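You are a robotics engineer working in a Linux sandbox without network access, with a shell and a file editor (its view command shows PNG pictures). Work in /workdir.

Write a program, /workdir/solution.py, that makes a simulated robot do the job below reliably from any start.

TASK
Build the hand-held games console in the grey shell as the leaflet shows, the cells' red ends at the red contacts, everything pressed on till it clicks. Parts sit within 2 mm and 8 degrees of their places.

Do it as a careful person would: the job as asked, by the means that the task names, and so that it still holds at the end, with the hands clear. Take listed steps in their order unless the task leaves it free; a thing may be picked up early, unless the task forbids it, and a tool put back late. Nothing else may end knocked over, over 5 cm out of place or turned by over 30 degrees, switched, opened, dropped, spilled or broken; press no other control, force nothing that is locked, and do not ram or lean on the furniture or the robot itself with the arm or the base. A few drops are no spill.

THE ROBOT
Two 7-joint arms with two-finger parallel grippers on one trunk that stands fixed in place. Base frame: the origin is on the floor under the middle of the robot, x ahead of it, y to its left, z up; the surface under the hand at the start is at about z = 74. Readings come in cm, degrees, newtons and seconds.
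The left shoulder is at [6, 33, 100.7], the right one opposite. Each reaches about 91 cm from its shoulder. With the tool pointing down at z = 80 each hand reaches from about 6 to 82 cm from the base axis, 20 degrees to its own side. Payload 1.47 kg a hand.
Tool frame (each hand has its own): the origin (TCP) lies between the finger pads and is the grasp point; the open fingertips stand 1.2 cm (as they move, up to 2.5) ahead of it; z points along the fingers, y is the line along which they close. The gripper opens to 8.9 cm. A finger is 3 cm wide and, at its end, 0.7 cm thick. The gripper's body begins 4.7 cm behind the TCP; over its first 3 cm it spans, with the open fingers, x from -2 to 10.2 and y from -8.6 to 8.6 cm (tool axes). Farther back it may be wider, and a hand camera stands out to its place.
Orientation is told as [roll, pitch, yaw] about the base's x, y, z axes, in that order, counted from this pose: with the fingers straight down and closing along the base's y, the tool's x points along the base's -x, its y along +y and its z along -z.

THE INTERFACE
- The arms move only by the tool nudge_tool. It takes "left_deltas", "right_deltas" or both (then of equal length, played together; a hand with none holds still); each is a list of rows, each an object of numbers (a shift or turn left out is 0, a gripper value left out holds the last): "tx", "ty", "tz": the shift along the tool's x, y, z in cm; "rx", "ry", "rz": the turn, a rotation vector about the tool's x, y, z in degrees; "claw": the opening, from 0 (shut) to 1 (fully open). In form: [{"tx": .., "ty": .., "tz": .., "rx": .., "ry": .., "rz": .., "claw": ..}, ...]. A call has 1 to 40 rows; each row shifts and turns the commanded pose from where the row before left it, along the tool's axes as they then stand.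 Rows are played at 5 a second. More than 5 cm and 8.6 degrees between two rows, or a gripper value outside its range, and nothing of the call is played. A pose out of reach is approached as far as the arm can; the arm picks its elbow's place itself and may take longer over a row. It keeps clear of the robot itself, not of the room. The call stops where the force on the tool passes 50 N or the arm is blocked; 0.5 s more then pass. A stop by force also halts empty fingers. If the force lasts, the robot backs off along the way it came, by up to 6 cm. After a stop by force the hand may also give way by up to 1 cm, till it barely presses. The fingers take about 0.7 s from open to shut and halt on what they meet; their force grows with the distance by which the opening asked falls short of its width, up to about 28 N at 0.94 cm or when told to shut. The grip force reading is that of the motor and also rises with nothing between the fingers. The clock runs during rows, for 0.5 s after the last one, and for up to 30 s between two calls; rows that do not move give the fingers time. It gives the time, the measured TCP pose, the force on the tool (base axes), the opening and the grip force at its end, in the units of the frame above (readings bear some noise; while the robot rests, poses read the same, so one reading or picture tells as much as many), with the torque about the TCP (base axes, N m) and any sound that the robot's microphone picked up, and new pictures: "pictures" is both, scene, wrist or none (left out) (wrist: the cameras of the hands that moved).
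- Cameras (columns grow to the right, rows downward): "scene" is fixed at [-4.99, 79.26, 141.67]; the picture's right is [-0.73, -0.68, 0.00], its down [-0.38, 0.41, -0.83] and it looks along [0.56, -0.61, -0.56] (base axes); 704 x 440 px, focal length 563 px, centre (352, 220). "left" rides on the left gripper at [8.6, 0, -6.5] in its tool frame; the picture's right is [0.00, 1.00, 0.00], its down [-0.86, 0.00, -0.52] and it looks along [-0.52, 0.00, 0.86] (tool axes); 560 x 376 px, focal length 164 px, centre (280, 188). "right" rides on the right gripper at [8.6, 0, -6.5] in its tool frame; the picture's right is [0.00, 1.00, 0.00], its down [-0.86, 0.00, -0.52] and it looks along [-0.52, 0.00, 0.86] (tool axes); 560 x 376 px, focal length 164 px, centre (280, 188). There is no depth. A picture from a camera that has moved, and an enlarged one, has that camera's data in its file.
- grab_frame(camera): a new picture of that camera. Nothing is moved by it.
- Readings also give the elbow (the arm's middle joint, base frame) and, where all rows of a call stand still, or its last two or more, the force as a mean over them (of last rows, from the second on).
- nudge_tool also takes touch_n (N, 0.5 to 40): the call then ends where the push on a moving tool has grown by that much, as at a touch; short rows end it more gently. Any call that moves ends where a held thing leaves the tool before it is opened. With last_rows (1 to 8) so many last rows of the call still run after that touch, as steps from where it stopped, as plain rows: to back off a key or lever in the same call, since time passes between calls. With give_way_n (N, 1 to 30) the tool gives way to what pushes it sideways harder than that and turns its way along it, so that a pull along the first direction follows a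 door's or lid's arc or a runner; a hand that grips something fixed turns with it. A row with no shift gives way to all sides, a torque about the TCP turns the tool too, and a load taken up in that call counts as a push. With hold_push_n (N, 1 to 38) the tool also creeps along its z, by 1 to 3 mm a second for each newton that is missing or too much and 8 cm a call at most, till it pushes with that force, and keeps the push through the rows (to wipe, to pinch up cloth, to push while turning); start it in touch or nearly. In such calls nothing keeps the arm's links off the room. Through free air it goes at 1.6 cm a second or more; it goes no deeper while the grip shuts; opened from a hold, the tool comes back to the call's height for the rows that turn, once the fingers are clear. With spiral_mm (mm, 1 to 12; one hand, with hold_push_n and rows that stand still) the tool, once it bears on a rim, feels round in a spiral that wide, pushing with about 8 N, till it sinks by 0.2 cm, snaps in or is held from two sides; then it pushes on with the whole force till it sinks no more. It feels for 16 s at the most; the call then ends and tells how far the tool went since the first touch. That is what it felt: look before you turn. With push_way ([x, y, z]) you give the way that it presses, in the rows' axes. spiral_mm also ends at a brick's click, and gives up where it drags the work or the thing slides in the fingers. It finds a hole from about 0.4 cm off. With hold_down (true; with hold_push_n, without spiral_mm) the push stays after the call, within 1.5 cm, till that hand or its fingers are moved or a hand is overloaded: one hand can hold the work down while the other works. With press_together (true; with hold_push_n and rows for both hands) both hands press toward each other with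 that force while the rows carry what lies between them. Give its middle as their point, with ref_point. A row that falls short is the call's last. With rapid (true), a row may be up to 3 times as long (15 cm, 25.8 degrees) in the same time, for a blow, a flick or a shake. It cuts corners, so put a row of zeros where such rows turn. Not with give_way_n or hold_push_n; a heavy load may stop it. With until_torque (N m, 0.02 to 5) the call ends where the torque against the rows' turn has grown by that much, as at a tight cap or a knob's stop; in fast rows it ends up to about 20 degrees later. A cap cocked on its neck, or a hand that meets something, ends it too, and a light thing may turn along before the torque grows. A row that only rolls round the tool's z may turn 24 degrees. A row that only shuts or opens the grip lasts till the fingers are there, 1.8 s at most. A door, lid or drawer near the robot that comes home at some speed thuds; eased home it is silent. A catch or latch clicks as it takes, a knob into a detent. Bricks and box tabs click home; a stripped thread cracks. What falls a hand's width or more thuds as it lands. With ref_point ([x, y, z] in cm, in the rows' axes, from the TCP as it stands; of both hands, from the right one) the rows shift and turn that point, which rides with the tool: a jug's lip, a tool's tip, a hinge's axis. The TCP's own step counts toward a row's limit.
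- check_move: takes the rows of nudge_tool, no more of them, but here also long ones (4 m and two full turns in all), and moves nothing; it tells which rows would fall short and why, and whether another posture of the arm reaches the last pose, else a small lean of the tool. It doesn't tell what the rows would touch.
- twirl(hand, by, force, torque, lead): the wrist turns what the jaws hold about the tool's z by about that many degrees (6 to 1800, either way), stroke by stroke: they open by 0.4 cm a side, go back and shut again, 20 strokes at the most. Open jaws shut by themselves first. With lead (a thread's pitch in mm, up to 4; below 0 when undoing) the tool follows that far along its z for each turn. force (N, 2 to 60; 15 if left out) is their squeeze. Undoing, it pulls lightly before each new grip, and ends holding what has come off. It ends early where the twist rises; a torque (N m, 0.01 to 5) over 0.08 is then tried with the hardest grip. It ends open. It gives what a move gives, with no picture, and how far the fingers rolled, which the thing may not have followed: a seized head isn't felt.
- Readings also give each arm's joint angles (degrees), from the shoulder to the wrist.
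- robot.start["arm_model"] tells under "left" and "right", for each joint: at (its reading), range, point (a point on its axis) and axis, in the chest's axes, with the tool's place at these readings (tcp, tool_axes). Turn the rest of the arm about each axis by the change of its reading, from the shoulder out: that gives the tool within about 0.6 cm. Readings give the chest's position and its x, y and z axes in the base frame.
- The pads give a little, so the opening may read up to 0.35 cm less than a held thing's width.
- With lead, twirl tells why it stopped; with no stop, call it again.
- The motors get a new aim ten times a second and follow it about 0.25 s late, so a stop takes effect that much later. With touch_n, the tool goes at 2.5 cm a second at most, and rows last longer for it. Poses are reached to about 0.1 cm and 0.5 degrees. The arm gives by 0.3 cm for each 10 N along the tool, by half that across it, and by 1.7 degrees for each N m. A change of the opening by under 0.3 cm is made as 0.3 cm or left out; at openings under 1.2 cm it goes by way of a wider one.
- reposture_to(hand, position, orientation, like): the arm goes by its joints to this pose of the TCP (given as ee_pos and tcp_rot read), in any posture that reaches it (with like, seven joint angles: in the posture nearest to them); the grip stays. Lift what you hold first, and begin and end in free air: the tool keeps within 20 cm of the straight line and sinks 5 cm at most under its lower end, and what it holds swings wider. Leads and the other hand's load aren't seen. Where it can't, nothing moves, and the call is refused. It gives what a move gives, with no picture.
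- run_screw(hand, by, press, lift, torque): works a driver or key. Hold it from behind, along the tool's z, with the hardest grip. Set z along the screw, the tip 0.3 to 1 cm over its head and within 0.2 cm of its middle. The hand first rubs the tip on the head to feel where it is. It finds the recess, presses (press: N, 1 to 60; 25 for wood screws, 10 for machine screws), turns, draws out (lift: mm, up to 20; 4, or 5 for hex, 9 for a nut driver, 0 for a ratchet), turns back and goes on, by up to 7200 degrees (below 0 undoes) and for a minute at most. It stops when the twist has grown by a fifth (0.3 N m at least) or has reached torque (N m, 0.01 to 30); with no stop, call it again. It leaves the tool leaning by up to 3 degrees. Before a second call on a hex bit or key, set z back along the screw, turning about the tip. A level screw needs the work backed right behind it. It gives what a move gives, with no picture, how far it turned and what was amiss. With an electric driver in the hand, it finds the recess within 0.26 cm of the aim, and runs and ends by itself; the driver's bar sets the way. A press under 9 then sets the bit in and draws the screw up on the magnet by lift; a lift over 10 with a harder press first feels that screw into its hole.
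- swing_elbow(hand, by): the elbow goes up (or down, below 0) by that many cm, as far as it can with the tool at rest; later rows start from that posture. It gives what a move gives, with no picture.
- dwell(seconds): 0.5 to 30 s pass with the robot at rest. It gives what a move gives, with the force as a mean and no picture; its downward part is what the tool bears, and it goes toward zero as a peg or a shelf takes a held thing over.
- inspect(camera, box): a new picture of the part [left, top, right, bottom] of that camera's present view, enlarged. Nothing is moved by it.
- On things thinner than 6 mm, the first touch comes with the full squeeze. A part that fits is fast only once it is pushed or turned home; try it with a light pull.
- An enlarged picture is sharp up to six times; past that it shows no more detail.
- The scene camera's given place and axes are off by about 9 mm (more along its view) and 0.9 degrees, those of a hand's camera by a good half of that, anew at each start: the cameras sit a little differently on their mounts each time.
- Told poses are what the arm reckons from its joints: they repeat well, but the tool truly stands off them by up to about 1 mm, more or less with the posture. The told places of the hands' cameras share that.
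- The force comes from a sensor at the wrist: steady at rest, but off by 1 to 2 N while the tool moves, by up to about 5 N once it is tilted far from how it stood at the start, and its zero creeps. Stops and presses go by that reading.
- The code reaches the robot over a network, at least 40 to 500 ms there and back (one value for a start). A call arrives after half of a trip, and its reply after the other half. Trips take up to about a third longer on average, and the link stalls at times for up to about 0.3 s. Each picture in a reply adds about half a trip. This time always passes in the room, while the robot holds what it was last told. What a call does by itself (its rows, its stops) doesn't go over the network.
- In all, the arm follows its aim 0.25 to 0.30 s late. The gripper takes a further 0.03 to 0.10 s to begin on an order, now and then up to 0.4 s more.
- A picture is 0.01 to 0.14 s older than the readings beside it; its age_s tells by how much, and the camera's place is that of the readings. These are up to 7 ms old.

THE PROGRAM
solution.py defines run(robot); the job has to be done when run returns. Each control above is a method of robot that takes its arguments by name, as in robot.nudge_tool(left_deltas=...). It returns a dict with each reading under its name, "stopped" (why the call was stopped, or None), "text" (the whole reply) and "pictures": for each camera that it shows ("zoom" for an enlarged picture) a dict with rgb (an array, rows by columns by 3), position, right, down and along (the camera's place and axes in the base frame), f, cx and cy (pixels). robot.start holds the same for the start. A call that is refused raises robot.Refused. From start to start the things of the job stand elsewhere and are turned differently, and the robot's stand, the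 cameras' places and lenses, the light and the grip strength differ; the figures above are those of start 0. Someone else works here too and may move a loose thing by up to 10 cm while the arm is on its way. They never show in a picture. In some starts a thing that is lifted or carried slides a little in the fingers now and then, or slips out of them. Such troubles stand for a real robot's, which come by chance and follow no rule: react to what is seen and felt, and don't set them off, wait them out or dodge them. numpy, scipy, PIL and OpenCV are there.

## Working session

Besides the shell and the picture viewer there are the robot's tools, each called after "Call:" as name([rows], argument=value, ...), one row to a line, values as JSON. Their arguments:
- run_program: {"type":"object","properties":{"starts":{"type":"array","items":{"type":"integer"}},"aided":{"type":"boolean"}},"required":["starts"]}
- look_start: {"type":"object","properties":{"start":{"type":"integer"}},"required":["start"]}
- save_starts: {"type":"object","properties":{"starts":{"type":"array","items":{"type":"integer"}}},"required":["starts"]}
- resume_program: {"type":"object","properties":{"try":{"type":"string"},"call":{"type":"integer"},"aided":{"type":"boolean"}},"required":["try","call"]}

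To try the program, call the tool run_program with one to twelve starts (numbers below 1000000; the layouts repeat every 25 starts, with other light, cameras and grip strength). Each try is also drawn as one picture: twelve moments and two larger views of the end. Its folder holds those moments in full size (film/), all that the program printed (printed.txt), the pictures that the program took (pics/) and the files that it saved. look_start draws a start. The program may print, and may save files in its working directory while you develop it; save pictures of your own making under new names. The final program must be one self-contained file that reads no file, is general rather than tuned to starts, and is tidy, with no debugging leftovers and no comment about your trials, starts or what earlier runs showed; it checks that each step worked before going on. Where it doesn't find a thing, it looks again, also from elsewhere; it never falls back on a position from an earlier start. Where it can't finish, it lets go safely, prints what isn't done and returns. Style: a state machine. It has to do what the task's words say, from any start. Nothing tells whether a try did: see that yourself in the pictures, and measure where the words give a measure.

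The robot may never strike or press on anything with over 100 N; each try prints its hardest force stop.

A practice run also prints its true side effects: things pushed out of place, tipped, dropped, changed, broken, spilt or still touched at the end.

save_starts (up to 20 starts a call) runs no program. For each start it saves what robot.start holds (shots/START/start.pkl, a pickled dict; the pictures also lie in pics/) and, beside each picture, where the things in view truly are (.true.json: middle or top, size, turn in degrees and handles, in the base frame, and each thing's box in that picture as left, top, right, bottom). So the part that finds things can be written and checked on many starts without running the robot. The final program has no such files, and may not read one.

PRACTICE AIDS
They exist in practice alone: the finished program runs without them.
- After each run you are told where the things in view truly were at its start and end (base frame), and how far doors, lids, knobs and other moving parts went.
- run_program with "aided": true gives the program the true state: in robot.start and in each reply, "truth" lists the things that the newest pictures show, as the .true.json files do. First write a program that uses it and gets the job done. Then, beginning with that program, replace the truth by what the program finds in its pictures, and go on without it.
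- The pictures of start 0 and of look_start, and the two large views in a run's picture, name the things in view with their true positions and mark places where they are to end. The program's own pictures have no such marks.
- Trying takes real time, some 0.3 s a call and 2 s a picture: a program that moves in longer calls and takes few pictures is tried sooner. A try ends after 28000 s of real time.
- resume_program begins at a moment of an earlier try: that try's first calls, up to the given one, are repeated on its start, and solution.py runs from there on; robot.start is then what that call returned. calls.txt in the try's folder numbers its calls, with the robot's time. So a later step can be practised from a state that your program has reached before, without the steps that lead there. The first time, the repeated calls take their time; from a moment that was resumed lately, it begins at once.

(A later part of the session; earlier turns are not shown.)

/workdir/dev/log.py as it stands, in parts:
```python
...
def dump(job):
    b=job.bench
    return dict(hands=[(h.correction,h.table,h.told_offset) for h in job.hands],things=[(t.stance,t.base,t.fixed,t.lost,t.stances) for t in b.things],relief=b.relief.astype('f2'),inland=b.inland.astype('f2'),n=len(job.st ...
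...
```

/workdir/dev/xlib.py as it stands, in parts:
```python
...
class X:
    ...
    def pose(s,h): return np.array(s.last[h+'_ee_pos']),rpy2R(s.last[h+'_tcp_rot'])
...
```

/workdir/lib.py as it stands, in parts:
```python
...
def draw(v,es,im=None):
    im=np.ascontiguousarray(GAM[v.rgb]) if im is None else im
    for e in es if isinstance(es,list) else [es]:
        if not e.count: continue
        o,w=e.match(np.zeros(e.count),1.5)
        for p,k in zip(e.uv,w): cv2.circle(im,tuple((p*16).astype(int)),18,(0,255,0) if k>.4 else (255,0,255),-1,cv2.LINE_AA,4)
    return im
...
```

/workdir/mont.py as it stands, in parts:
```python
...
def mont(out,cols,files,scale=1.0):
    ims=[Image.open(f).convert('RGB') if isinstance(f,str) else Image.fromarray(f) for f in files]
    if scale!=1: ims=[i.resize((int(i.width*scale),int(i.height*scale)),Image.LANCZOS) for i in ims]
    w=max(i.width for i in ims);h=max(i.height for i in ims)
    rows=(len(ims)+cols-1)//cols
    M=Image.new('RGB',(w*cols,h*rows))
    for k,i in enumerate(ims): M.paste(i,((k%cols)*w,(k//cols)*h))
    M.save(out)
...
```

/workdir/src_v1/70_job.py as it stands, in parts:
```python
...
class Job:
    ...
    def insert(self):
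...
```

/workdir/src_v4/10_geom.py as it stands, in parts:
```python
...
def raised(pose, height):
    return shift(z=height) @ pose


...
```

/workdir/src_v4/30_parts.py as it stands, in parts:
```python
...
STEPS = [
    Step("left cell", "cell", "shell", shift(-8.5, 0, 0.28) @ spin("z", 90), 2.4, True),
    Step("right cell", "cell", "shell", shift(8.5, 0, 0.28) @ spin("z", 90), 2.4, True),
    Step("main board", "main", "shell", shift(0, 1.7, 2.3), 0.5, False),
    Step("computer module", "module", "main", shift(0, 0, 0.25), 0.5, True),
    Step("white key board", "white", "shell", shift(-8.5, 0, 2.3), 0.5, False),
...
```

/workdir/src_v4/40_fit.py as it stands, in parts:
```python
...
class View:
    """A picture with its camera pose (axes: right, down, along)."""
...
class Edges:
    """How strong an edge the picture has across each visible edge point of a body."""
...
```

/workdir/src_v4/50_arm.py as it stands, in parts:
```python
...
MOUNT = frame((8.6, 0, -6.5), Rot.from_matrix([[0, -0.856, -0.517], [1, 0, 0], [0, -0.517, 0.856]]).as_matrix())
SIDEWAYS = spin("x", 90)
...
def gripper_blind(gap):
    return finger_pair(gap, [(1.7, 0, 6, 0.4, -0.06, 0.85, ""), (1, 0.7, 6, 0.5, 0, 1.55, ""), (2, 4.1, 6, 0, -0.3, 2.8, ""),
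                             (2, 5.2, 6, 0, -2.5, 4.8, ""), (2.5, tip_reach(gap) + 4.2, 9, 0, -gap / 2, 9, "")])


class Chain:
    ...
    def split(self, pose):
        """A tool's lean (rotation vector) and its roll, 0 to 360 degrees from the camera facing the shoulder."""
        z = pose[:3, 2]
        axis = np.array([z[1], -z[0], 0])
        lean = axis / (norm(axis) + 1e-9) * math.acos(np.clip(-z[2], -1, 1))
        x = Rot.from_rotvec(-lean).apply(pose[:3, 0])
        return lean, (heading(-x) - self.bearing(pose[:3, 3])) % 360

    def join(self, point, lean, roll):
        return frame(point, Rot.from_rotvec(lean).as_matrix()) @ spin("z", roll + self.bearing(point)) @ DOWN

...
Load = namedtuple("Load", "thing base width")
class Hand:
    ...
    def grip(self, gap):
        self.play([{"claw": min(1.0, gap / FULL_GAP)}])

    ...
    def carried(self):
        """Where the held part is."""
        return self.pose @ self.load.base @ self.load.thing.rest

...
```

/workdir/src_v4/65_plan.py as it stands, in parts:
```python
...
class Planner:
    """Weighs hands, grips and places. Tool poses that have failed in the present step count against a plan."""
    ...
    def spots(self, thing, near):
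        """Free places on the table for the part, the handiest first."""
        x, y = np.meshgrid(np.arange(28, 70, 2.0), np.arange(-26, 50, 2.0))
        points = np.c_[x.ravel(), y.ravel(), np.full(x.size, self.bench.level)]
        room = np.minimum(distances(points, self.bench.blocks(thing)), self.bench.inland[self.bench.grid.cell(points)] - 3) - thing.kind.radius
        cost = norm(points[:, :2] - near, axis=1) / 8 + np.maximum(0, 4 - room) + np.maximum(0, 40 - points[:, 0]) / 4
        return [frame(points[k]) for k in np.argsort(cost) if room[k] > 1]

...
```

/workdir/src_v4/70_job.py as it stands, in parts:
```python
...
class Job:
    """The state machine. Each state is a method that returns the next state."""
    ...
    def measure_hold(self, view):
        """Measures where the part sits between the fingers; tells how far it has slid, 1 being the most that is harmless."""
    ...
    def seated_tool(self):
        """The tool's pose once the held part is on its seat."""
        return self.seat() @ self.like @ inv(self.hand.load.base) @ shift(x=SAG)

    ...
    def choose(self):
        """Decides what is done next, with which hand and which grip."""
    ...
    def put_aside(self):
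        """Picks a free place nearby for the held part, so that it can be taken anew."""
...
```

View /workdir/runs/026_start21/film.png

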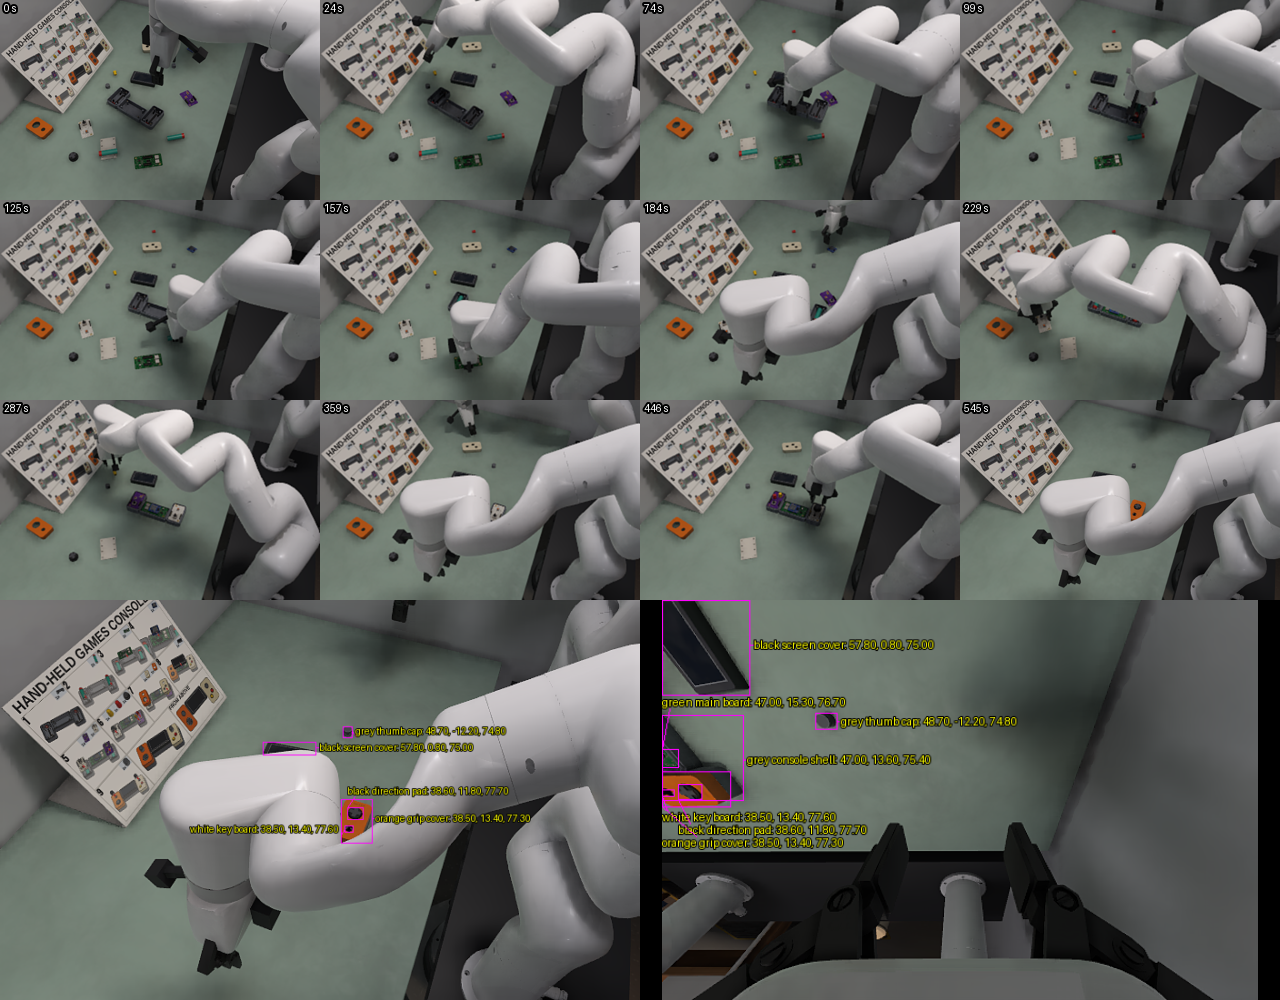

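View /workdir/runs/026_start80/film.png

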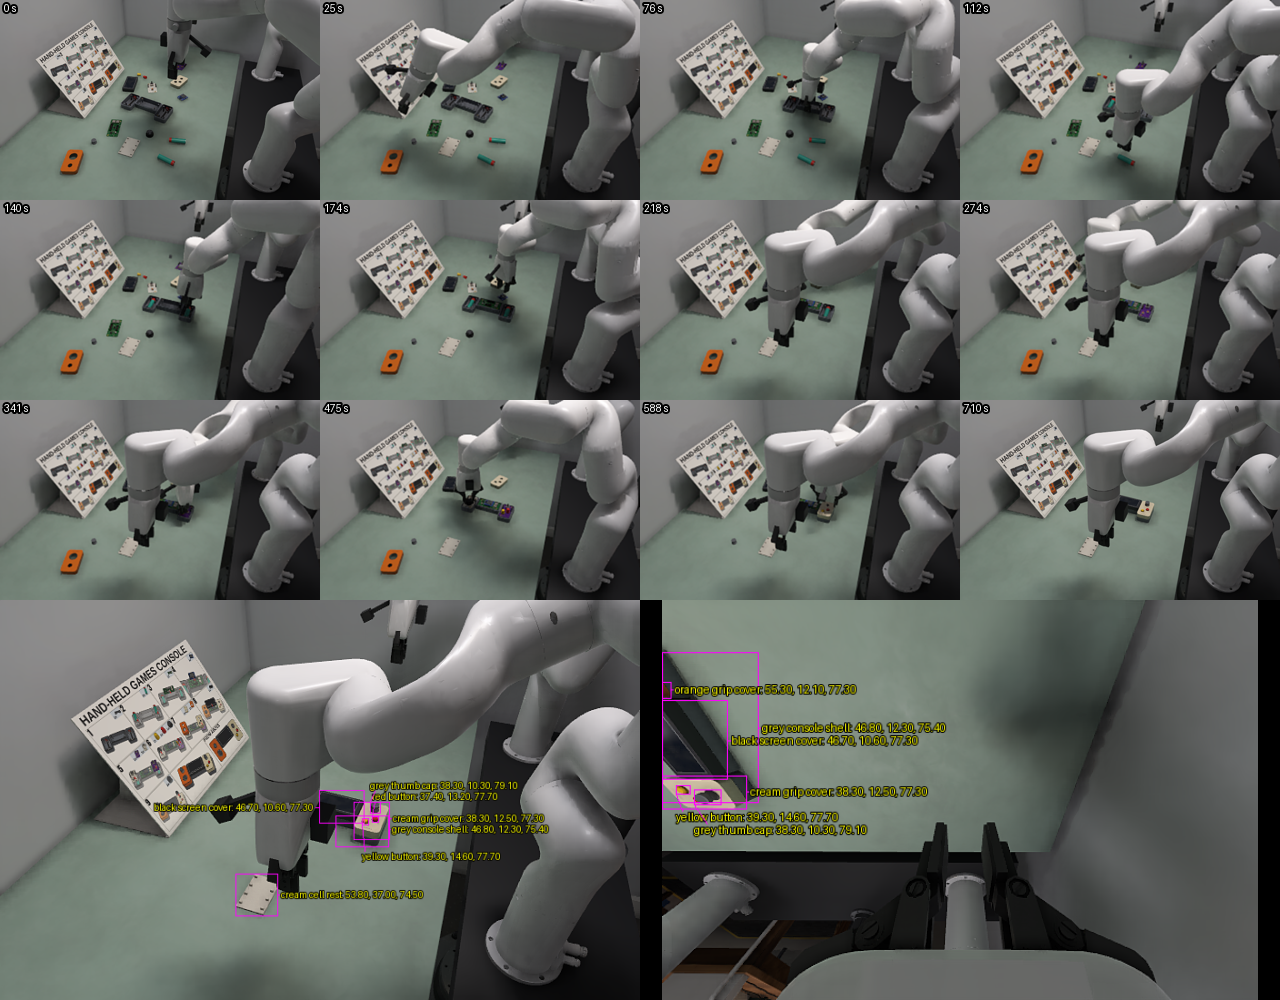

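```bash
cd /workdir; ls runs/026_start21 runs/026_start21/pics | tail -40; tail -n 75 runs/026_start21/calls.txt | cut -c1-260
```

```text
190_zoom.json
190_zoom.png
199_zoom.json
199_zoom.png
204_zoom.json
204_zoom.png
224_zoom.json
224_zoom.png
226_zoom.json
226_zoom.png
233_zoom.json
233_zoom.png
235_zoom.json
235_zoom.png
247_zoom.json
247_zoom.png
267_zoom.json
267_zoom.png
274_zoom.json
274_zoom.png
277_zoom.json
277_zoom.png
288_zoom.json
288_zoom.png
296_zoom.json
296_zoom.png
298_zoom.json
298_zoom.png
310_zoom.json
310_zoom.png
326_zoom.json
326_zoom.png
334_zoom.json
334_zoom.png
336_zoom.json
336_zoom.png
350_zoom.json
350_zoom.png
357_zoom.json
357_zoom.png
247 412.0 s nudge_tool
248 414.9 s reposture_to
249 416.9 s reposture_to
250 418.1 s nudge_tool
251 418.3 s inspect
252 420.7 s nudge_tool
253 422.7 s nudge_tool
254 424.1 s nudge_tool
255 425.5 s nudge_tool
256 427.1 s nudge_tool
257 429.1 s reposture_to
258 429.3 s inspect
259 431.6 s nudge_tool
260 431.9 s inspect
261 433.9 s nudge_tool
262 435.4 s nudge_tool
263 437.1 s nudge_tool
264 438.9 s nudge_tool
265 440.7 s nudge_tool
266 442.5 s nudge_tool
267 443.7 s nudge_tool
268 445.5 s nudge_tool
269 454.3 s reposture_to
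270 456.5 s nudge_tool
271 456.7 s inspect
272 458.5 s nudge_tool
273 460.5 s nudge_tool
274 462.3 s nudge_tool
275 463.7 s nudge_tool
276 465.1 s nudge_tool
277 468.1 s reposture_to
278 469.1 s nudge_tool
279 471.1 s nudge_tool
280 473.1 s nudge_tool
281 474.3 s nudge_tool
282 475.9 s nudge_tool
283 477.8 s nudge_tool
284 483.1 s reposture_to
285 484.7 s nudge_tool
286 484.9 s inspect
287 486.8 s nudge_tool
288 488.8 s nudge_tool
289 490.5 s nudge_tool
290 491.9 s nudge_tool
291 493.5 s nudge_tool
292 495.0 s reposture_to
293 495.2 s inspect
294 497.5 s nudge_tool
295 497.7 s inspect
296 499.6 s nudge_tool
297 503.1 s nudge_tool
298 504.9 s nudge_tool
299 506.7 s nudge_tool
300 508.5 s nudge_tool
301 510.3 s nudge_tool
302 511.5 s nudge_tool
303 513.3 s nudge_tool
304 514.3 s nudge_tool
305 518.1 s reposture_to
306 520.9 s reposture_to
307 522.4 s nudge_tool
308 522.6 s inspect
309 525.4 s nudge_tool
310 527.4 s nudge_tool
311 529.4 s nudge_tool
312 530.7 s nudge_tool
313 532.0 s nudge_tool
314 533.7 s reposture_to
315 533.9 s inspect
316 535.0 s nudge_tool
317 538.8 s nudge_tool
318 540.0 s nudge_tool
319 541.6 s nudge_tool
320 542.6 s nudge_tool
321 545.1 s reposture_to
```

```bash
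cd /workdir; ls dev; cat mk.sh; ls runs/026_start21; ls runs/026_start21/film; cat mont.py | head -30
```

```text
bias.py
bias2.py
caught.py
dimfit.py
drag.py
e1.py
e2.py
e3.py
e4.py
e5.py
e6.py
e_pinch.py
ed.py
full.py
held.py
kin.py
log.py
m0.py
pinched.py
t_far.py
t_flip.py
t_mod.py
t_pad.py
t_pad2.py
t_pad3.py
t_pad4.py
t_pad5.py
t_perch.py
t_plan.py
t_red.py
t_scr.py
t_survey.py
torture.py
xlib.py
#!/bin/bash
cd /workdir; cat src/[0-8]*.py dev/log.py $1 > solution.py; python -m py_compile solution.py
calls.txt
film
film.png
pics
printed.txt
solution.py
00_0s.png
01_24s.png
02_74s.png
03_99s.png
04_125s.png
05_157s.png
06_184s.png
07_229s.png
08_287s.png
09_359s.png
10_446s.png
11_545s.png
import sys
from PIL import Image
def mont(out,cols,files,scale=1.0):
    ims=[Image.open(f).convert('RGB') if isinstance(f,str) else Image.fromarray(f) for f in files]
    if scale!=1: ims=[i.resize((int(i.width*scale),int(i.height*scale)),Image.LANCZOS) for i in ims]
    w=max(i.width for i in ims);h=max(i.height for i in ims)
    rows=(len(ims)+cols-1)//cols
    M=Image.new('RGB',(w*cols,h*rows))
    for k,i in enumerate(ims): M.paste(i,((k%cols)*w,(k//cols)*h))
    M.save(out)
if __name__=='__main__':
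    mont(sys.argv[1],int(sys.argv[2]),sys.argv[4:],float(sys.argv[3]))
```

```bash
cd /workdir && P=runs/026_start21/pics; python mont.py v/a21.png 2 1.0 $P/326_zoom.png $P/334_zoom.png $P/336_zoom.png $P/350_zoom.png $P/357_zoom.png runs/026_start21/film/11_545s.png; cat dev/log.py; cat dev/full.py; cat dev/e_pinch.py
```

```text
import pickle as _pk, time as _time, sys
class _Log:
    def __init__(s,r): s._r=r; s.start=r.start; s.Refused=r.Refused; s.n=0; s.log=[('start',{},r.start)]; s.t=0; s.f=open('calls.log','w')
    def __getattr__(s,name):
        def call(**k):
            t=_time.time()
            try: r=getattr(s._r,name)(**k)
            except s.Refused as e:
                print('#%d+ %s REFUSED %s %s'%(s.n,name,e,np.round(k.get('position',0),1)),file=s.f,flush=True); raise
            s.n+=1; s.log.append((name,k,r)); s.t=r.get('time',s.t)
            h='left' if 'left_deltas' in k else 'right' if 'right_deltas' in k else k.get('hand')
            o={a:(round(b,2) if isinstance(b,float) else b) for a,b in k.items() if 'deltas' not in a and a not in('position','like','orientation','box','hand')}
            m='#%d t%.1f %s %s'%(s.n,s.t,name[:5],o or '')
            if h and h+'_ee_pos' in r:
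                std=('time','left_','right_','chest','left joints','right joints','stops so far','truth')
                m+=' %s n%d %s %s F%s g%.2f/%.0f J3 %.0f J7 %.0f'%(h[0],len(k.get(h+'_deltas',[])),r[h+'_ee_pos'],r[h+'_tcp_rot'],r[h+'_wrist_force'],r[h+'_finger_gap'],r[h+'_grasp_force'],r[h+'_joint angles'][2],r[h+'_joint angles'][6])
                m+=' '+' | '.join(l for l in r['text'].split('\n') if not l.startswith(std))
            print(m,'rt%.1f'%(_time.time()-t),file=s.f,flush=True)
            return r
        return call
    def note(s,*a): print('   >',*a,file=s.f,flush=True)
    def save(s): _pk.dump(s.log,open('log.pkl','wb'))
np.set_printoptions(precision=2,suppress=True,linewidth=170)
STATES={}
def run(robot):
    robot=_Log(robot)
    try: go(robot)
    finally: robot.save(); _pk.dump(STATES,open('states.pkl','wb'))
def show(T): return '[%.2f %.2f %.2f | %.1f %.1f %.1f]'%(*T[:3,3],*Rot.from_matrix(T[:3,:3]).as_rotvec(degrees=True))
def dump(job):
    b=job.bench
    return dict(hands=[(h.correction,h.table,h.told_offset) for h in job.hands],things=[(t.stance,t.base,t.fixed,t.lost,t.stances) for t in b.things],relief=b.relief.astype('f2'),inland=b.inland.astype('f2'),n=len(job.steps),shell=job.shell_set)
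_choose=Job.choose
def _c(job):
    r=job.hands[0].robot; STATES[r.n]=dump(job); r.note('choose at',r.n); return _choose(job)
Job.choose=_c
def resumed(robot,run,call):
    d='/workdir/runs/%s/'%run; S=_pk.load(open(d+'states.pkl','rb'))[call]; start=_pk.load(open(d+'log.pkl','rb'))[0][2]
    now=robot.start; robot.start=start; job=Job(robot); b=job.bench; robot.n=call
    for h,x in zip(job.hands,S['hands']): h.correction,h.table,h.told_offset=x; h.calibrated=True; h.play([{}])
    for t,x in zip(b.things,S['things']): t.stance,t.base,t.fixed,t.lost,t.stances=x
    b.relief,b.inland=S['relief'].astype(float),S['inland'].astype(float); job.steps=STEPS[len(STEPS)-S['n']:]; job.shell_set=S['shell']
    survey=job.survey
    def first(): job.survey=survey; return job.choose
    job.survey=first
    return job
def go(robot): Job(robot).run()
def go(robot):
    job=resumed(robot,'023_start65',177); h=job.hand=job.hands[0]; job.thing=t=job.bench.named('purple')
    survey=Job.survey.__get__(job)
    def first():
        job.survey=survey; h.load=Load(t,inv(h.pose)@t.base,4.28); return job.note_fall
    job.survey=first; job.run()
```

View /workdir/v/a21.png

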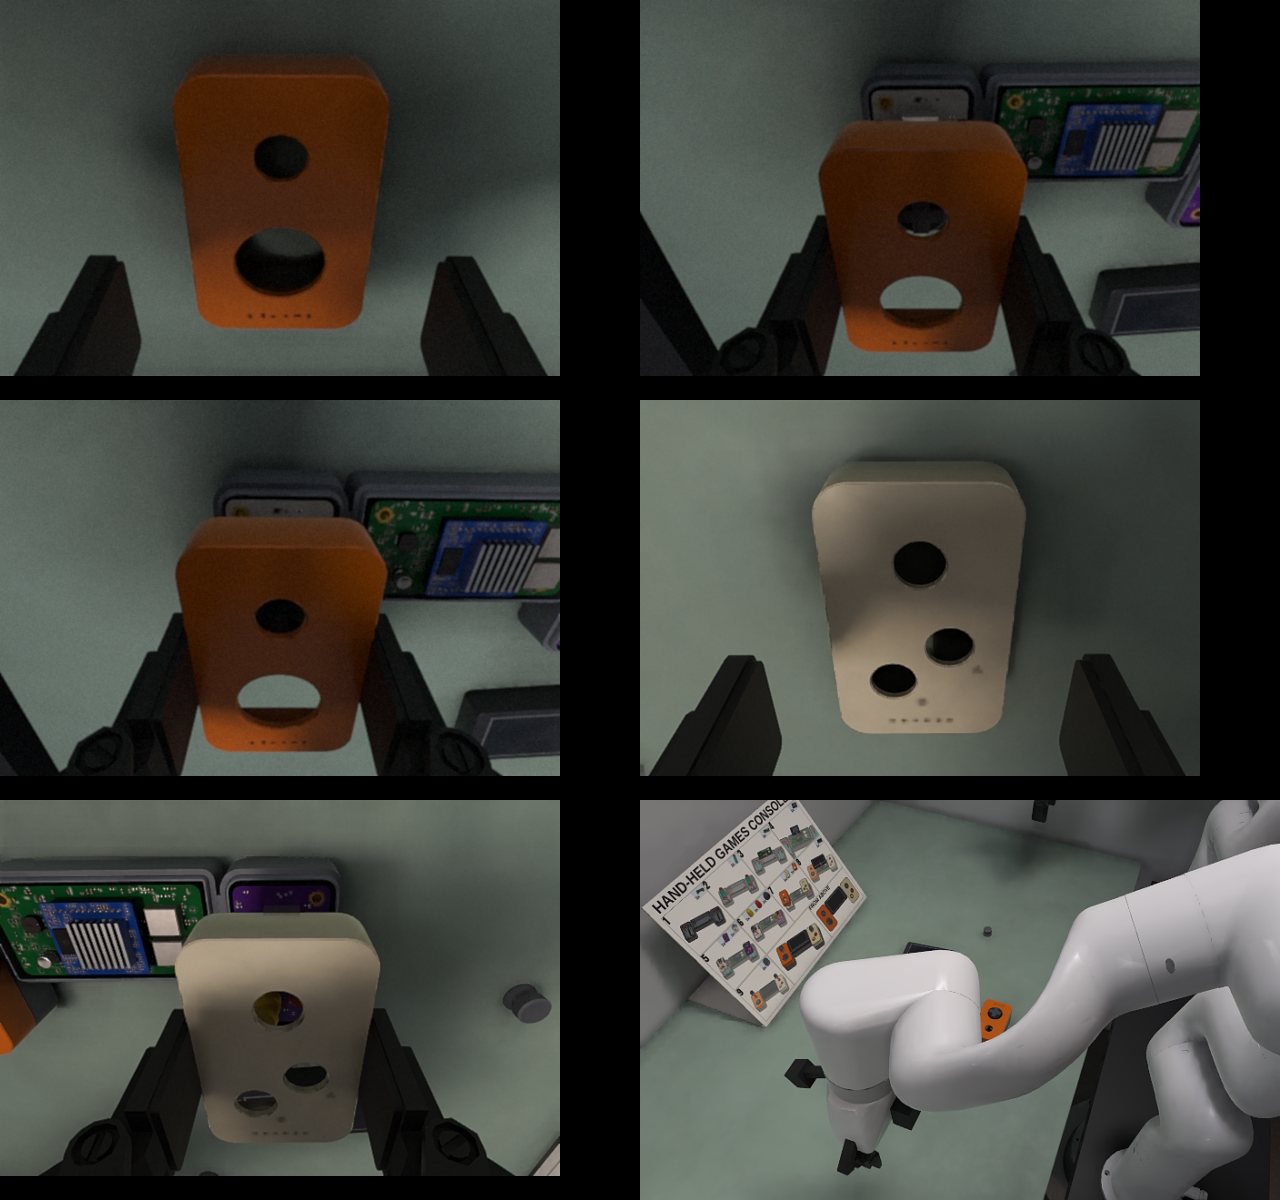

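```bash
cd /workdir && ./mk.sh dev/full.py && grep -n "DEV" src/70_job.py | cut -c1-200
```

```text
30:        self.note = robot.note  # DEV
39:                self.note("DROPPED", self.thing.name)  # DEV
42:                self.note("MISHAP", sys.exc_info()[1])  # DEV
84:        if not hand.near(goal, 0.6, 3):  # DEV
85:            self.note("NOT AT GOAL", goal[:3, 3], hand.pose[:3, 3])  # DEV
114:            self.note("relocate perched", thing.name, round(found.score, 2))  # DEV
124:        self.note("relocate", thing.name, [(s.stance[0], round(s.score, 2), round(s.edge, 2)) for s in options[:4] + [found]], show(inv(thing.base) @ found.base))  # DEV
140:        self.note("held", thing.name, round(found.score, 2), found.count, show(slid))  # DEV
149:            self.note("shell", round(found.score, 2), found.count, show(inv(self.seat()) @ found.pose @ inv(bench.shell.base) @ self.seat()))  # DEV
212:        for t in bench.things: self.note(t.name, t.stance, t.lost, None if t.base is None else show(t.base))  # DEV
227:            self.note("search level", thing.name, thing.lost, thing.stance, None if thing.base is None else show(thing.base))  # DEV
230:            self.note("search", thing.name, thing.lost, thing.stance, None if thing.base is None else show(thing.base))  # DEV
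246:        self.note("SHED", hand.gap)  # DEV
265:            self.note("===== shell", self.plan and self.plan.hand.side)  # DEV
292:        self.note("=====", self.steps[0].title, "seat" if self.like is not None else "stage" if self.plan.grip else "drag", self.plan.hand.side, round(self.plan.cost, 1))  # DEV
297:        self.note("MAKE ROOM")  # DEV
327:            self.note("GRASP FAILED", hand.gap, show(inv(goal) @ hand.pose))  # DEV
335:        self.note("weight", thing.name, round(unloaded - hand.force[2], 1))  # DEV
370:        self.note("set down at", hand.pose[2, 3] - goal[2, 3])  # DEV
390:        self.note("PUT ASIDE", plan and show(plan.goal))  # DEV
422:    def report(self, what):  # DEV
423:        self.note(what, show(inv(self.seat() @ self.like) @ self.hand.pose @ self.hand.load.base))  # DEV
433:            self.report("probe" if probe else "touch")  # DEV
435:            self.report("push 6")  # DEV
440:            self.report("spiral")  # DEV
449:                self.report("push %d" % force)  # DEV
451:        self.report("push 2")  # DEV
462:        self.note("BACK OFF")  # DEV
474:        self.report("low")  # DEV
489:        self.note("touch", show(inv(tool) @ hand.pose))  # DEV
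493:                self.note("push %d" % force, show(inv(tool) @ hand.pose))  # DEV
506:            self.note("after", round(found.score, 2), found.count, show(inv(seat) @ found.pose))  # DEV
519:        self.note("UNSEATED")  # DEV
```

Call:
run_program(starts=[21], aided=true)

```text
start 21: the program ran to its end; ended at 712 s after 417 calls; force stops 0; side effects: none; picture: runs/027_start21/film.png
truly, at the start (base frame, cm): grey console shell middle [54.7, 16.5, 75.4], turned -13.0 degrees; green main board middle [40.9, 35.1, 74.4], turned -149.0 degrees; white key board middle [68.1, 31.9, 75.3], turned -136.0 degrees; purple key board middle [36.5, 2.9, 75.3], turned 51.0 degrees; teal lithium cell middle [54.9, 37.9, 75.3], turned -58.0 degrees; teal lithium cell middle [35.1, 22.9, 74.9], turned 124.0 degrees; blue computer module middle [44.4, -26.7, 74.7], turned -21.0 degrees; black direction pad middle [65.6, 43.7, 74.9], turned -31.0 degrees; red button middle [67.1, -32.1, 74.7], turned 28.0 degrees; yellow button middle [71.4, 2.4, 74.7], turned 130.0 degrees; orange grip cover middle [83.8, 38.7, 75.0], turned 80.0 degrees; cream grip cover middle [63.0, -19.9, 75.0], turned -61.0 degrees; black screen cover middle [57.8, 0.8, 75.0], turned 8.0 degrees; grey thumb cap middle [70.7, 10.4, 74.8], turned 146.0 degrees; grey thumb cap middle [48.7, -12.2, 74.8], turned -137.0 degrees; cream cell rest middle [56.1, 36.0, 74.5], turned -58.0 degrees
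truly, at the end (base frame, cm): grey console shell middle [47.2, 13.8, 75.4], turned 1.0 degrees; green main board middle [47.2, 15.5, 76.7], turned 1.0 degrees; white key board middle [38.7, 13.7, 77.6], turned 1.0 degrees; purple key board middle [55.7, 13.9, 77.6], turned 1.0 degrees; teal lithium cell middle [38.7, 13.7, 75.2], turned 1.0 degrees; teal lithium cell middle [55.7, 14.0, 75.2], turned 2.0 degrees; blue computer module middle [47.2, 15.5, 77.2], turned 1.0 degrees; black direction pad middle [38.8, 12.1, 77.7], turned -89.0 degrees; red button middle [56.6, 13.3, 77.7], turned 114.0 degrees; yellow button middle [54.8, 11.8, 77.7], turned 66.0 degrees; orange grip cover middle [38.7, 13.7, 77.3], turned 1.0 degrees; cream grip cover middle [55.7, 14.0, 77.3], turned 1.0 degrees; black screen cover middle [47.2, 15.5, 77.3], turned 1.0 degrees; grey thumb cap middle [38.7, 15.9, 79.1], turned 147.0 degrees; grey thumb cap middle [55.7, 16.1, 79.1], turned -112.0 degrees; cream cell rest middle [56.1, 36.0, 74.5], turned -58.0 degrees
The console is built.
```

```bash
cd /workdir && grep -n "=====\|held\|choose at\|PUT\|DROP" runs/027_start21/calls.log | tail -42 | cut -c1-170; cat lib.py | head -60; cat dev/held.py; cat runs/026_start21/pics/357_zoom.json
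```

```text
280:   > ===== purple key board seat left 0.9
294:   > held purple 0.68 349 [-0.10 0.00 0.00 | -0.0 0.5 -0.1]
298:   > held purple 0.68 349 [0.01 -0.00 0.00 | -0.0 -0.0 -0.1]
313:   > choose at 200
314:   > ===== yellow button stage left 0.9
334:   > choose at 216
335:   > ===== yellow button seat left 0.5
351:   > held yellow 0.68 81 [0.07 -0.01 0.00 | 0.0 -0.1 -0.0]
355:   > held yellow 0.72 81 [-0.00 0.00 0.00 | 0.0 -0.2 -0.0]
368:   > choose at 238
369:   > ===== red button stage right 0.0
390:   > choose at 255
391:   > ===== red button seat right 1.4
406:   > held red 0.74 81 [-0.05 0.00 0.00 | -0.0 -0.1 -0.0]
410:   > held red 0.75 81 [-0.00 -0.00 0.00 | 0.0 0.1 0.0]
423:   > choose at 276
424:   > ===== direction pad seat left 0.5
438:   > held pad 0.73 179 [-0.06 -0.00 0.00 | -0.0 -0.1 0.2]
442:   > held pad 0.73 179 [-0.01 0.00 -0.00 | -0.0 -0.1 -0.0]
457:   > choose at 297
458:   > ===== orange grip cover stage left 1.9
476:   > choose at 311
477:   > ===== orange grip cover seat left 0.4
491:   > held orange 0.69 213 [-0.04 0.02 0.00 | 0.0 0.1 1.0]
495:   > held orange 0.7 213 [-0.00 -0.00 0.00 | 0.0 0.1 0.0]
510:   > choose at 332
511:   > ===== cream grip cover seat right 0.9
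526:   > held cream 0.83 207 [-0.07 -0.00 -0.01 | 0.0 0.1 -0.2]
530:   > held cream 0.82 208 [0.00 0.00 -0.01 | -0.0 -0.1 -0.1]
545:   > choose at 354
546:   > ===== screen cover seat left 0.7
561:   > held screen 0.75 456 [-0.08 -0.00 0.01 | -0.0 0.4 -0.0]
565:   > held screen 0.75 456 [-0.00 0.00 0.00 | -0.0 0.0 -0.0]
580:   > choose at 376
581:   > ===== left thumb cap seat left 0.4
595:   > held cap 0.64 139 [-0.05 -0.01 0.00 | -0.0 0.4 0.0]
599:   > held cap 0.59 138 [-0.01 0.01 0.00 | 0.0 0.2 -0.0]
612:   > choose at 396
613:   > ===== right thumb cap seat right 1.3
627:   > held cap 0.75 144 [-0.05 -0.00 0.00 | 0.0 0.3 -0.0]
631:   > held cap 0.79 143 [0.01 0.00 0.00 | 0.0 0.4 -0.0]
644:   > choose at 416
import pickle,sys,time,glob,json
for f in sorted(glob.glob('/workdir/src/[0-8]*.py')): exec(compile(open(f).read(),f,'exec'))
from mont import mont
np.set_printoptions(precision=3,suppress=True,linewidth=170)
GAM=(255*(np.arange(256)/255)**0.6).astype('u1')
def draw(v,es,im=None):
    im=np.ascontiguousarray(GAM[v.rgb]) if im is None else im
    for e in es if isinstance(es,list) else [es]:
        if not e.count: continue
        o,w=e.match(np.zeros(e.count),1.5)
        for p,k in zip(e.uv,w): cv2.circle(im,tuple((p*16).astype(int)),18,(0,255,0) if k>.4 else (255,0,255),-1,cv2.LINE_AA,4)
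    return im
def runlog(n):
    d=glob.glob('/workdir/runs/%03d_*'%n)[0]; return pickle.load(open(d+'/log.pkl','rb'))
def toolpose(r,side):
    return frame(r[side+'_ee_pos'],Rot.from_euler('xyz',r[side+'_tcp_rot'],degrees=True).as_matrix())@DOWN
def dimjac(e,P,pose):
    J=np.zeros((e.count,len(P),7)); g=e.slope@pose[:3,:3]
    for j,(row,s) in enumerate(zip(e.rows,g)):
        k=int(row[6]); p=P[k]; L=int(row[7]); d=row[:2]-(p.x,p.y)
        if L: n=np.array([row[4],-row[3]])
        else:
            n=d-np.sign(d)*(p.hx-p.r,p.hy-p.r); n=n/(norm(n)+1e-9)
        J[j,k,0],J[j,k,1]=s[0],s[1]
        if L==ord('i'): J[j,k,6]=-s[:2]@n
        if p.r==p.hx==p.hy: J[j,k,2]=s[:2]@n
        else:
            J[j,k,2]=s[0]*np.sign(d[0]); J[j,k,3]=s[1]*np.sign(d[1])
        if L==ord('b'): J[j,k,4]=s[2]
        elif L: J[j,k,5]=s[2]
    return J.reshape(e.count,-1)
def survey_views(s,run=9):
    L=pickle.load(open('/workdir/runs/%03d_start%d/log.pkl'%(run,s),'rb')); cal={k:r for n,k,r in L if n=='cal'}
    off={h:L[0][2]['pictures'][h]['position']-(toolpose(L[0][2],h)@MOUNT)[:3,3] for h in cal}
    V=[];T={}
    for n,k,r in L:
        if n=='cal': continue
        for t in r.get('truth') or []: T[(t['name'],round(t['centre'][0]),round(t['centre'][1]))]=t
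        if n=='inspect' and k['box'][1]==0:
            h=k['camera']; p=r['pictures']['zoom']; v=View(dict(p,position=p['position']-off[h]),cal[h]); v.blinds=[(gripper_blind(8.88),v.told@inv(MOUNT)@SIDEWAYS)]; V.append(v)
    return V,list(T.values())
KIND={'grey console shell':'shell','green main board':'main','white key board':'white','purple key board':'purple','teal lithium cell':'cell','blue computer module':'module','black direction pad':'pad','red button':'red','yellow button':'yellow','orange grip cover':'orange','cream grip cover':'cream','black screen cover':'screen','grey thumb cap':'cap','cream cell rest':'rest'}
def runviews(run,s):
    L=pickle.load(open(glob.glob('/workdir/runs/%03d_start%d/log.pkl'%(run,s))[0],'rb')); n=-1; V={}
    for name,k,r in L:
        if name=='view':
            v=View(last['pictures']['zoom']); v.pose,v.tool,v.gap,v.table=r; v.side=k; v.pose=shift(*v.tool[:3,2]*(.09 if run<12 else 0))@v.pose; v.blinds=[(gripper_blind(v.gap),v.tool@SIDEWAYS)]; v.truth=last.get('truth'); V[n]=v
        else: n+=1; last=r
    return V
def show(T): return '[%.2f %.2f %.2f | %.1f %.1f %.1f]'%(*T[:3,3],*Rot.from_matrix(T[:3,:3]).as_rotvec(degrees=True))
PAL=dict(table=(90,130,100),dark=(40,40,40),light=(230,230,230),cream=(230,210,160),green=(0,150,0),teal=(0,200,200),blue=(0,0,255),purple=(150,0,200),red=(255,0,0),yellow=(255,255,0),orange=(255,130,0),unseen=(0,0,0))
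def labelpic(v): return np.array([PAL[c] for c in COLOURS],'u1')[colour_labels(v)]
def tagged(run,s,tag):
    """(call, words, view) for each note with this tag, with the view taken last"""
    V=runviews(run,s); out=[]; n=None; title=None
    for l in open(glob.glob('/workdir/runs/%03d_start%d/calls.log'%(run,s))[0]):
        w=l.split()
        if l[0]=='#' and w[2]=='inspe': n=int(w[0][1:])
        if w[0]=='>' and w[1]==tag: out.append((n,w[2:],V[n]))
    return out
import sys,glob,re,collections,numpy as np
R=collections.defaultdict(list)
for d in sorted(sum([glob.glob('runs/%03d_*'%int(a)) for a in sys.argv[1:]],[])):
    first=False
    for l in open(d+'/calls.log'):
        if l.startswith('   > weight'): first=True
        if l.startswith('   > held') and first:
            first=False; w=l.split(); v=[float(x) for x in re.findall(r'-?\d+\.\d+',l[l.index('['):])]
            R[w[2]].append([float(w[3]),v[0],v[4]])
            if abs(v[0])>0.12 or abs(v[4])>1.5: print(d[5:],l.strip())
for k,v in R.items():
    v=np.array(v); print(k,len(v),'score %.2f min %.2f'%(v[:,0].mean(),v[:,0].min()),'x median %.3f'%np.median(v[:,1]),np.percentile(v[:,1],[10,90]).round(2))
{"position": [55.13, 22.66, 90.7], "right": [0.9996, 0.0296, 0.0034], "down": [0.0235, -0.8556, 0.5171], "along": [0.0182, -0.5168, -0.8559], "f": 320.3, "cx": 287.3, "cy": 170.2, "age_s": 0.113}
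```

```bash
cd /workdir && cat > dev/t_21.py <<'EOF'
import sys; sys.path.insert(0,'/workdir')
from lib import *
from PIL import Image
L=pickle.load(open('runs/027_start21/log.pkl','rb')); S=pickle.load(open('runs/027_start21/states.pkl','rb'))[332]
class R:
    start=L[0][2]
    class Refused(Exception): pass
    def note(s,*a): print('  >',*a)
job=Job(R()); b=job.bench
for h,x in zip(job.hands,S['hands']): h.correction,h.table,h.told_offset=x
for t,x in zip(b.things,S['things']): t.stance,t.base,t.fixed,t.lost,t.stances=x
b.relief,b.inland=S['relief'].astype(float),S['inland'].astype(float); job.steps=STEPS[len(STEPS)-S['n']:]; job.shell_set=True
job.use=lambda h:h
job.choose(); plan=job.plan; h=job.hand=plan.hand; t=job.thing
j=json.load(open('runs/026_start21/pics/357_zoom.json')); p={k:np.array(v) for k,v in j.items()}; p['rgb']=np.array(Image.open('runs/026_start21/pics/357_zoom.png').convert('RGB'))
v=View(dict(p,position=p['position']-h.told_offset),h.correction); h.pose=v.told@inv(MOUNT); h.gap=5.6
v.blinds,v.table=[(gripper_blind(h.gap),h.pose@SIDEWAYS)],h.table
h.load=Load(t,inv(plan.hold),5.6)
e0=Edges(v,t.kind.body,h.carried(),0.3)
print('slide',job.measure_hold(v))
mont('v/b21.png',2,[draw(v,e0),draw(v,Edges(v,t.kind.body,h.carried(),0.3))])
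print([s[:2,3] for s in job.planner.spots(t,h.pose[:2,3])[:14]] if 'hand' not in Planner.spots.__code__.co_varnames else '')
t0=time.time(); print(job.put_aside(),time.time()-t0)
EOF
python dev/t_21.py
```

```text
  > ===== cream grip cover seat right 0.9
  > held cream 0.55 222 [0.12 -0.07 0.01 | -0.0 1.8 -0.8]
slide 0.9734692295764737
[array([68., 20.]), array([66., 22.]), array([66., 24.]), array([68., 22.]), array([66., 26.]), array([68., 24.]), array([46., 28.]), array([68., 26.]), array([64., 24.]), array([44., 28.]), array([66., 20.]), array([46., 30.]), array([68., 28.]), array([66., 18.])]
  > PUT ASIDE None
<bound method Job.give_up of <lib.Job object at 0x7f5ee2c3d160>> 0.15205001831054688
```

View /workdir/v/b21.png

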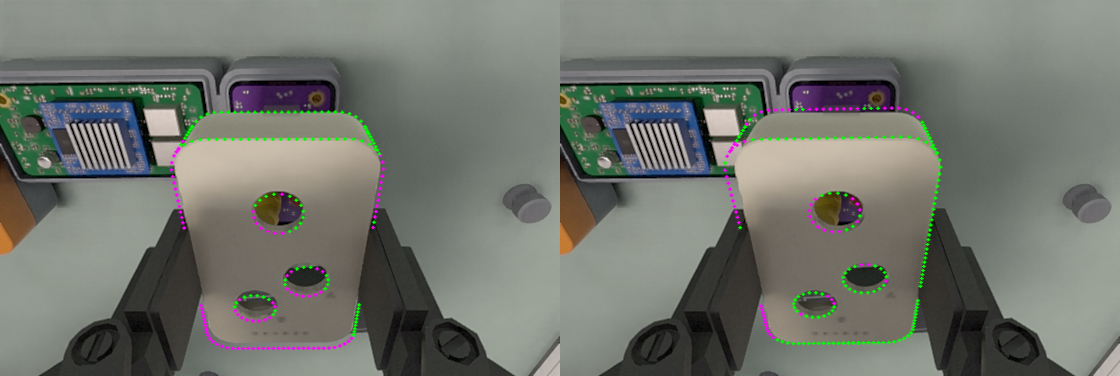

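```bash
cd /workdir && cat dev/ed.py; ls src; grep -n "spots(\|landings(" src/*.py | cut -c1-220; nproc; ls runs/*/states.pkl | wc -l
```

```text
def sub(f,a,b,n=1):
    f='/workdir/src/'+f if not f.startswith('/') else f
    s=open(f).read(); assert s.count(a)>=1,(f,a); open(f,'w').write(s.replace(a,b) if n==0 else s.replace(a,b,n))
00_head.py
10_geom.py
20_body.py
30_parts.py
40_fit.py
45_find.py
50_arm.py
60_bench.py
65_plan.py
70_job.py
src/65_plan.py:129:    def spots(self, thing, near):
src/65_plan.py:137:    def landings(self, thing, plan, near):
src/65_plan.py:140:        for spot in self.spots(thing, near)[:12]:
src/65_plan.py:149:            for plan in self.landings(thing, pick, (52, 5 if shared else 28 if pick.hand.side == "left" else -16)):
src/65_plan.py:162:            for spot in self.spots(thing, (48, 20 if plan.hand.side == "left" else -12))[:25]:
src/70_job.py:387:        plans = itertools.islice(self.planner.landings(self.thing, held, hand.pose[:2, 3]), 25)
2
71
```

```bash
cd /workdir && cat > dev/fz.py <<'EOF'
"""offline job from a saved state"""
import sys; sys.path.insert(0,'/workdir')
from lib import *
import io
class _R:
    class Refused(Exception): pass
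    def __init__(s,start): s.start=start; s.notes=[]
    def note(s,*a): s.notes.append(' '.join(map(str,a)))
def starts_of(d):
    import os
    f=d+'/start_only.pkl'
    if not os.path.exists(f): pickle.dump(pickle.load(open(d+'/log.pkl','rb'))[0][2],open(f,'wb'))
    return pickle.load(open(f,'rb'))
def mkjob(start,S):
    job=Job(_R(start)); b=job.bench
    for h,x in zip(job.hands,S['hands']): h.correction,h.table,h.told_offset=x
    for t,x in zip(b.things,S['things']): t.stance,t.base,t.fixed,t.lost,t.stances=x
    b.relief,b.inland=S['relief'].astype(float),S['inland'].astype(float); job.steps=STEPS[len(STEPS)-S['n']:]; job.shell_set=S['shell']
    job.use=lambda h:h
    return job
def layouts(runs=(20,21,22,23,27)):
    seen={}
    for r in runs:
        for d in sorted(glob.glob('/workdir/runs/%03d_start*'%r)):
            seen[int(d.split('start')[1])%25]=d
    return [seen[k] for k in sorted(seen)]
EOF
cat > dev/t_aside.py <<'EOF'
import sys; sys.path.insert(0,'/workdir/dev')
from fz import *
from multiprocessing import Pool
def one(d):
    start=starts_of(d); out=[]; n=0; worst=0
    for call,S in pickle.load(open(d+'/states.pkl','rb')).items():
        if not S['n'] or not S['shell']: continue
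        job=mkjob(start,S); st=job.choose()
        if st!=job.approach or job.like is None: continue
        plan=job.plan; h=job.hand=plan.hand; t=job.thing
        h.load=Load(t,inv(plan.hold),plan.grip.width); h.pose=raised(job.seated_tool(),4); n+=1
        t0=time.process_time(); st=job.put_aside(); worst=max(worst,time.process_time()-t0)
        if st!=job.set_down: out.append((call,t.name,h.side,'no landing')); continue
        t.base=job.plan.goal; h.load=None; st=job.choose()
        if st!=job.approach: out.append((call,t.name,h.side,st.__name__))
        elif job.like is None: out.append((call,t.name,'restage'))
    return d[-12:],n,round(worst,1),out
if __name__=='__main__':
    for r in Pool().imap(one,layouts()): print(*r,flush=True)
EOF
OMP_NUM_THREADS=1 OPENBLAS_NUM_THREADS=1 python dev/t_aside.py
```

```text
/022_start50 18 0.5 []
/023_start76 17 0.5 []
/022_start52 15 0.5 [(42, 'cell', 'left', 'no landing')]
/022_start53 16 0.4 []
/023_start79 15 0.5 []
/023_start55 15 0.5 []
/023_start81 16 0.5 []
/023_start57 15 0.9 []
/023_start58 14 0.5 []
/023_start62 14 0.6 []
/023_start63 18 0.6 []
/023_start64 16 0.4 []
/023_start65 17 0.4 []
/023_start66 15 0.6 []
/023_start67 23 0.6 [(42, 'cell', 'left', 'no landing')]
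/027_start21 16 0.5 [(332, 'cream', 'right', 'no landing'), (396, 'cap', 'right', 'no landing')]
```

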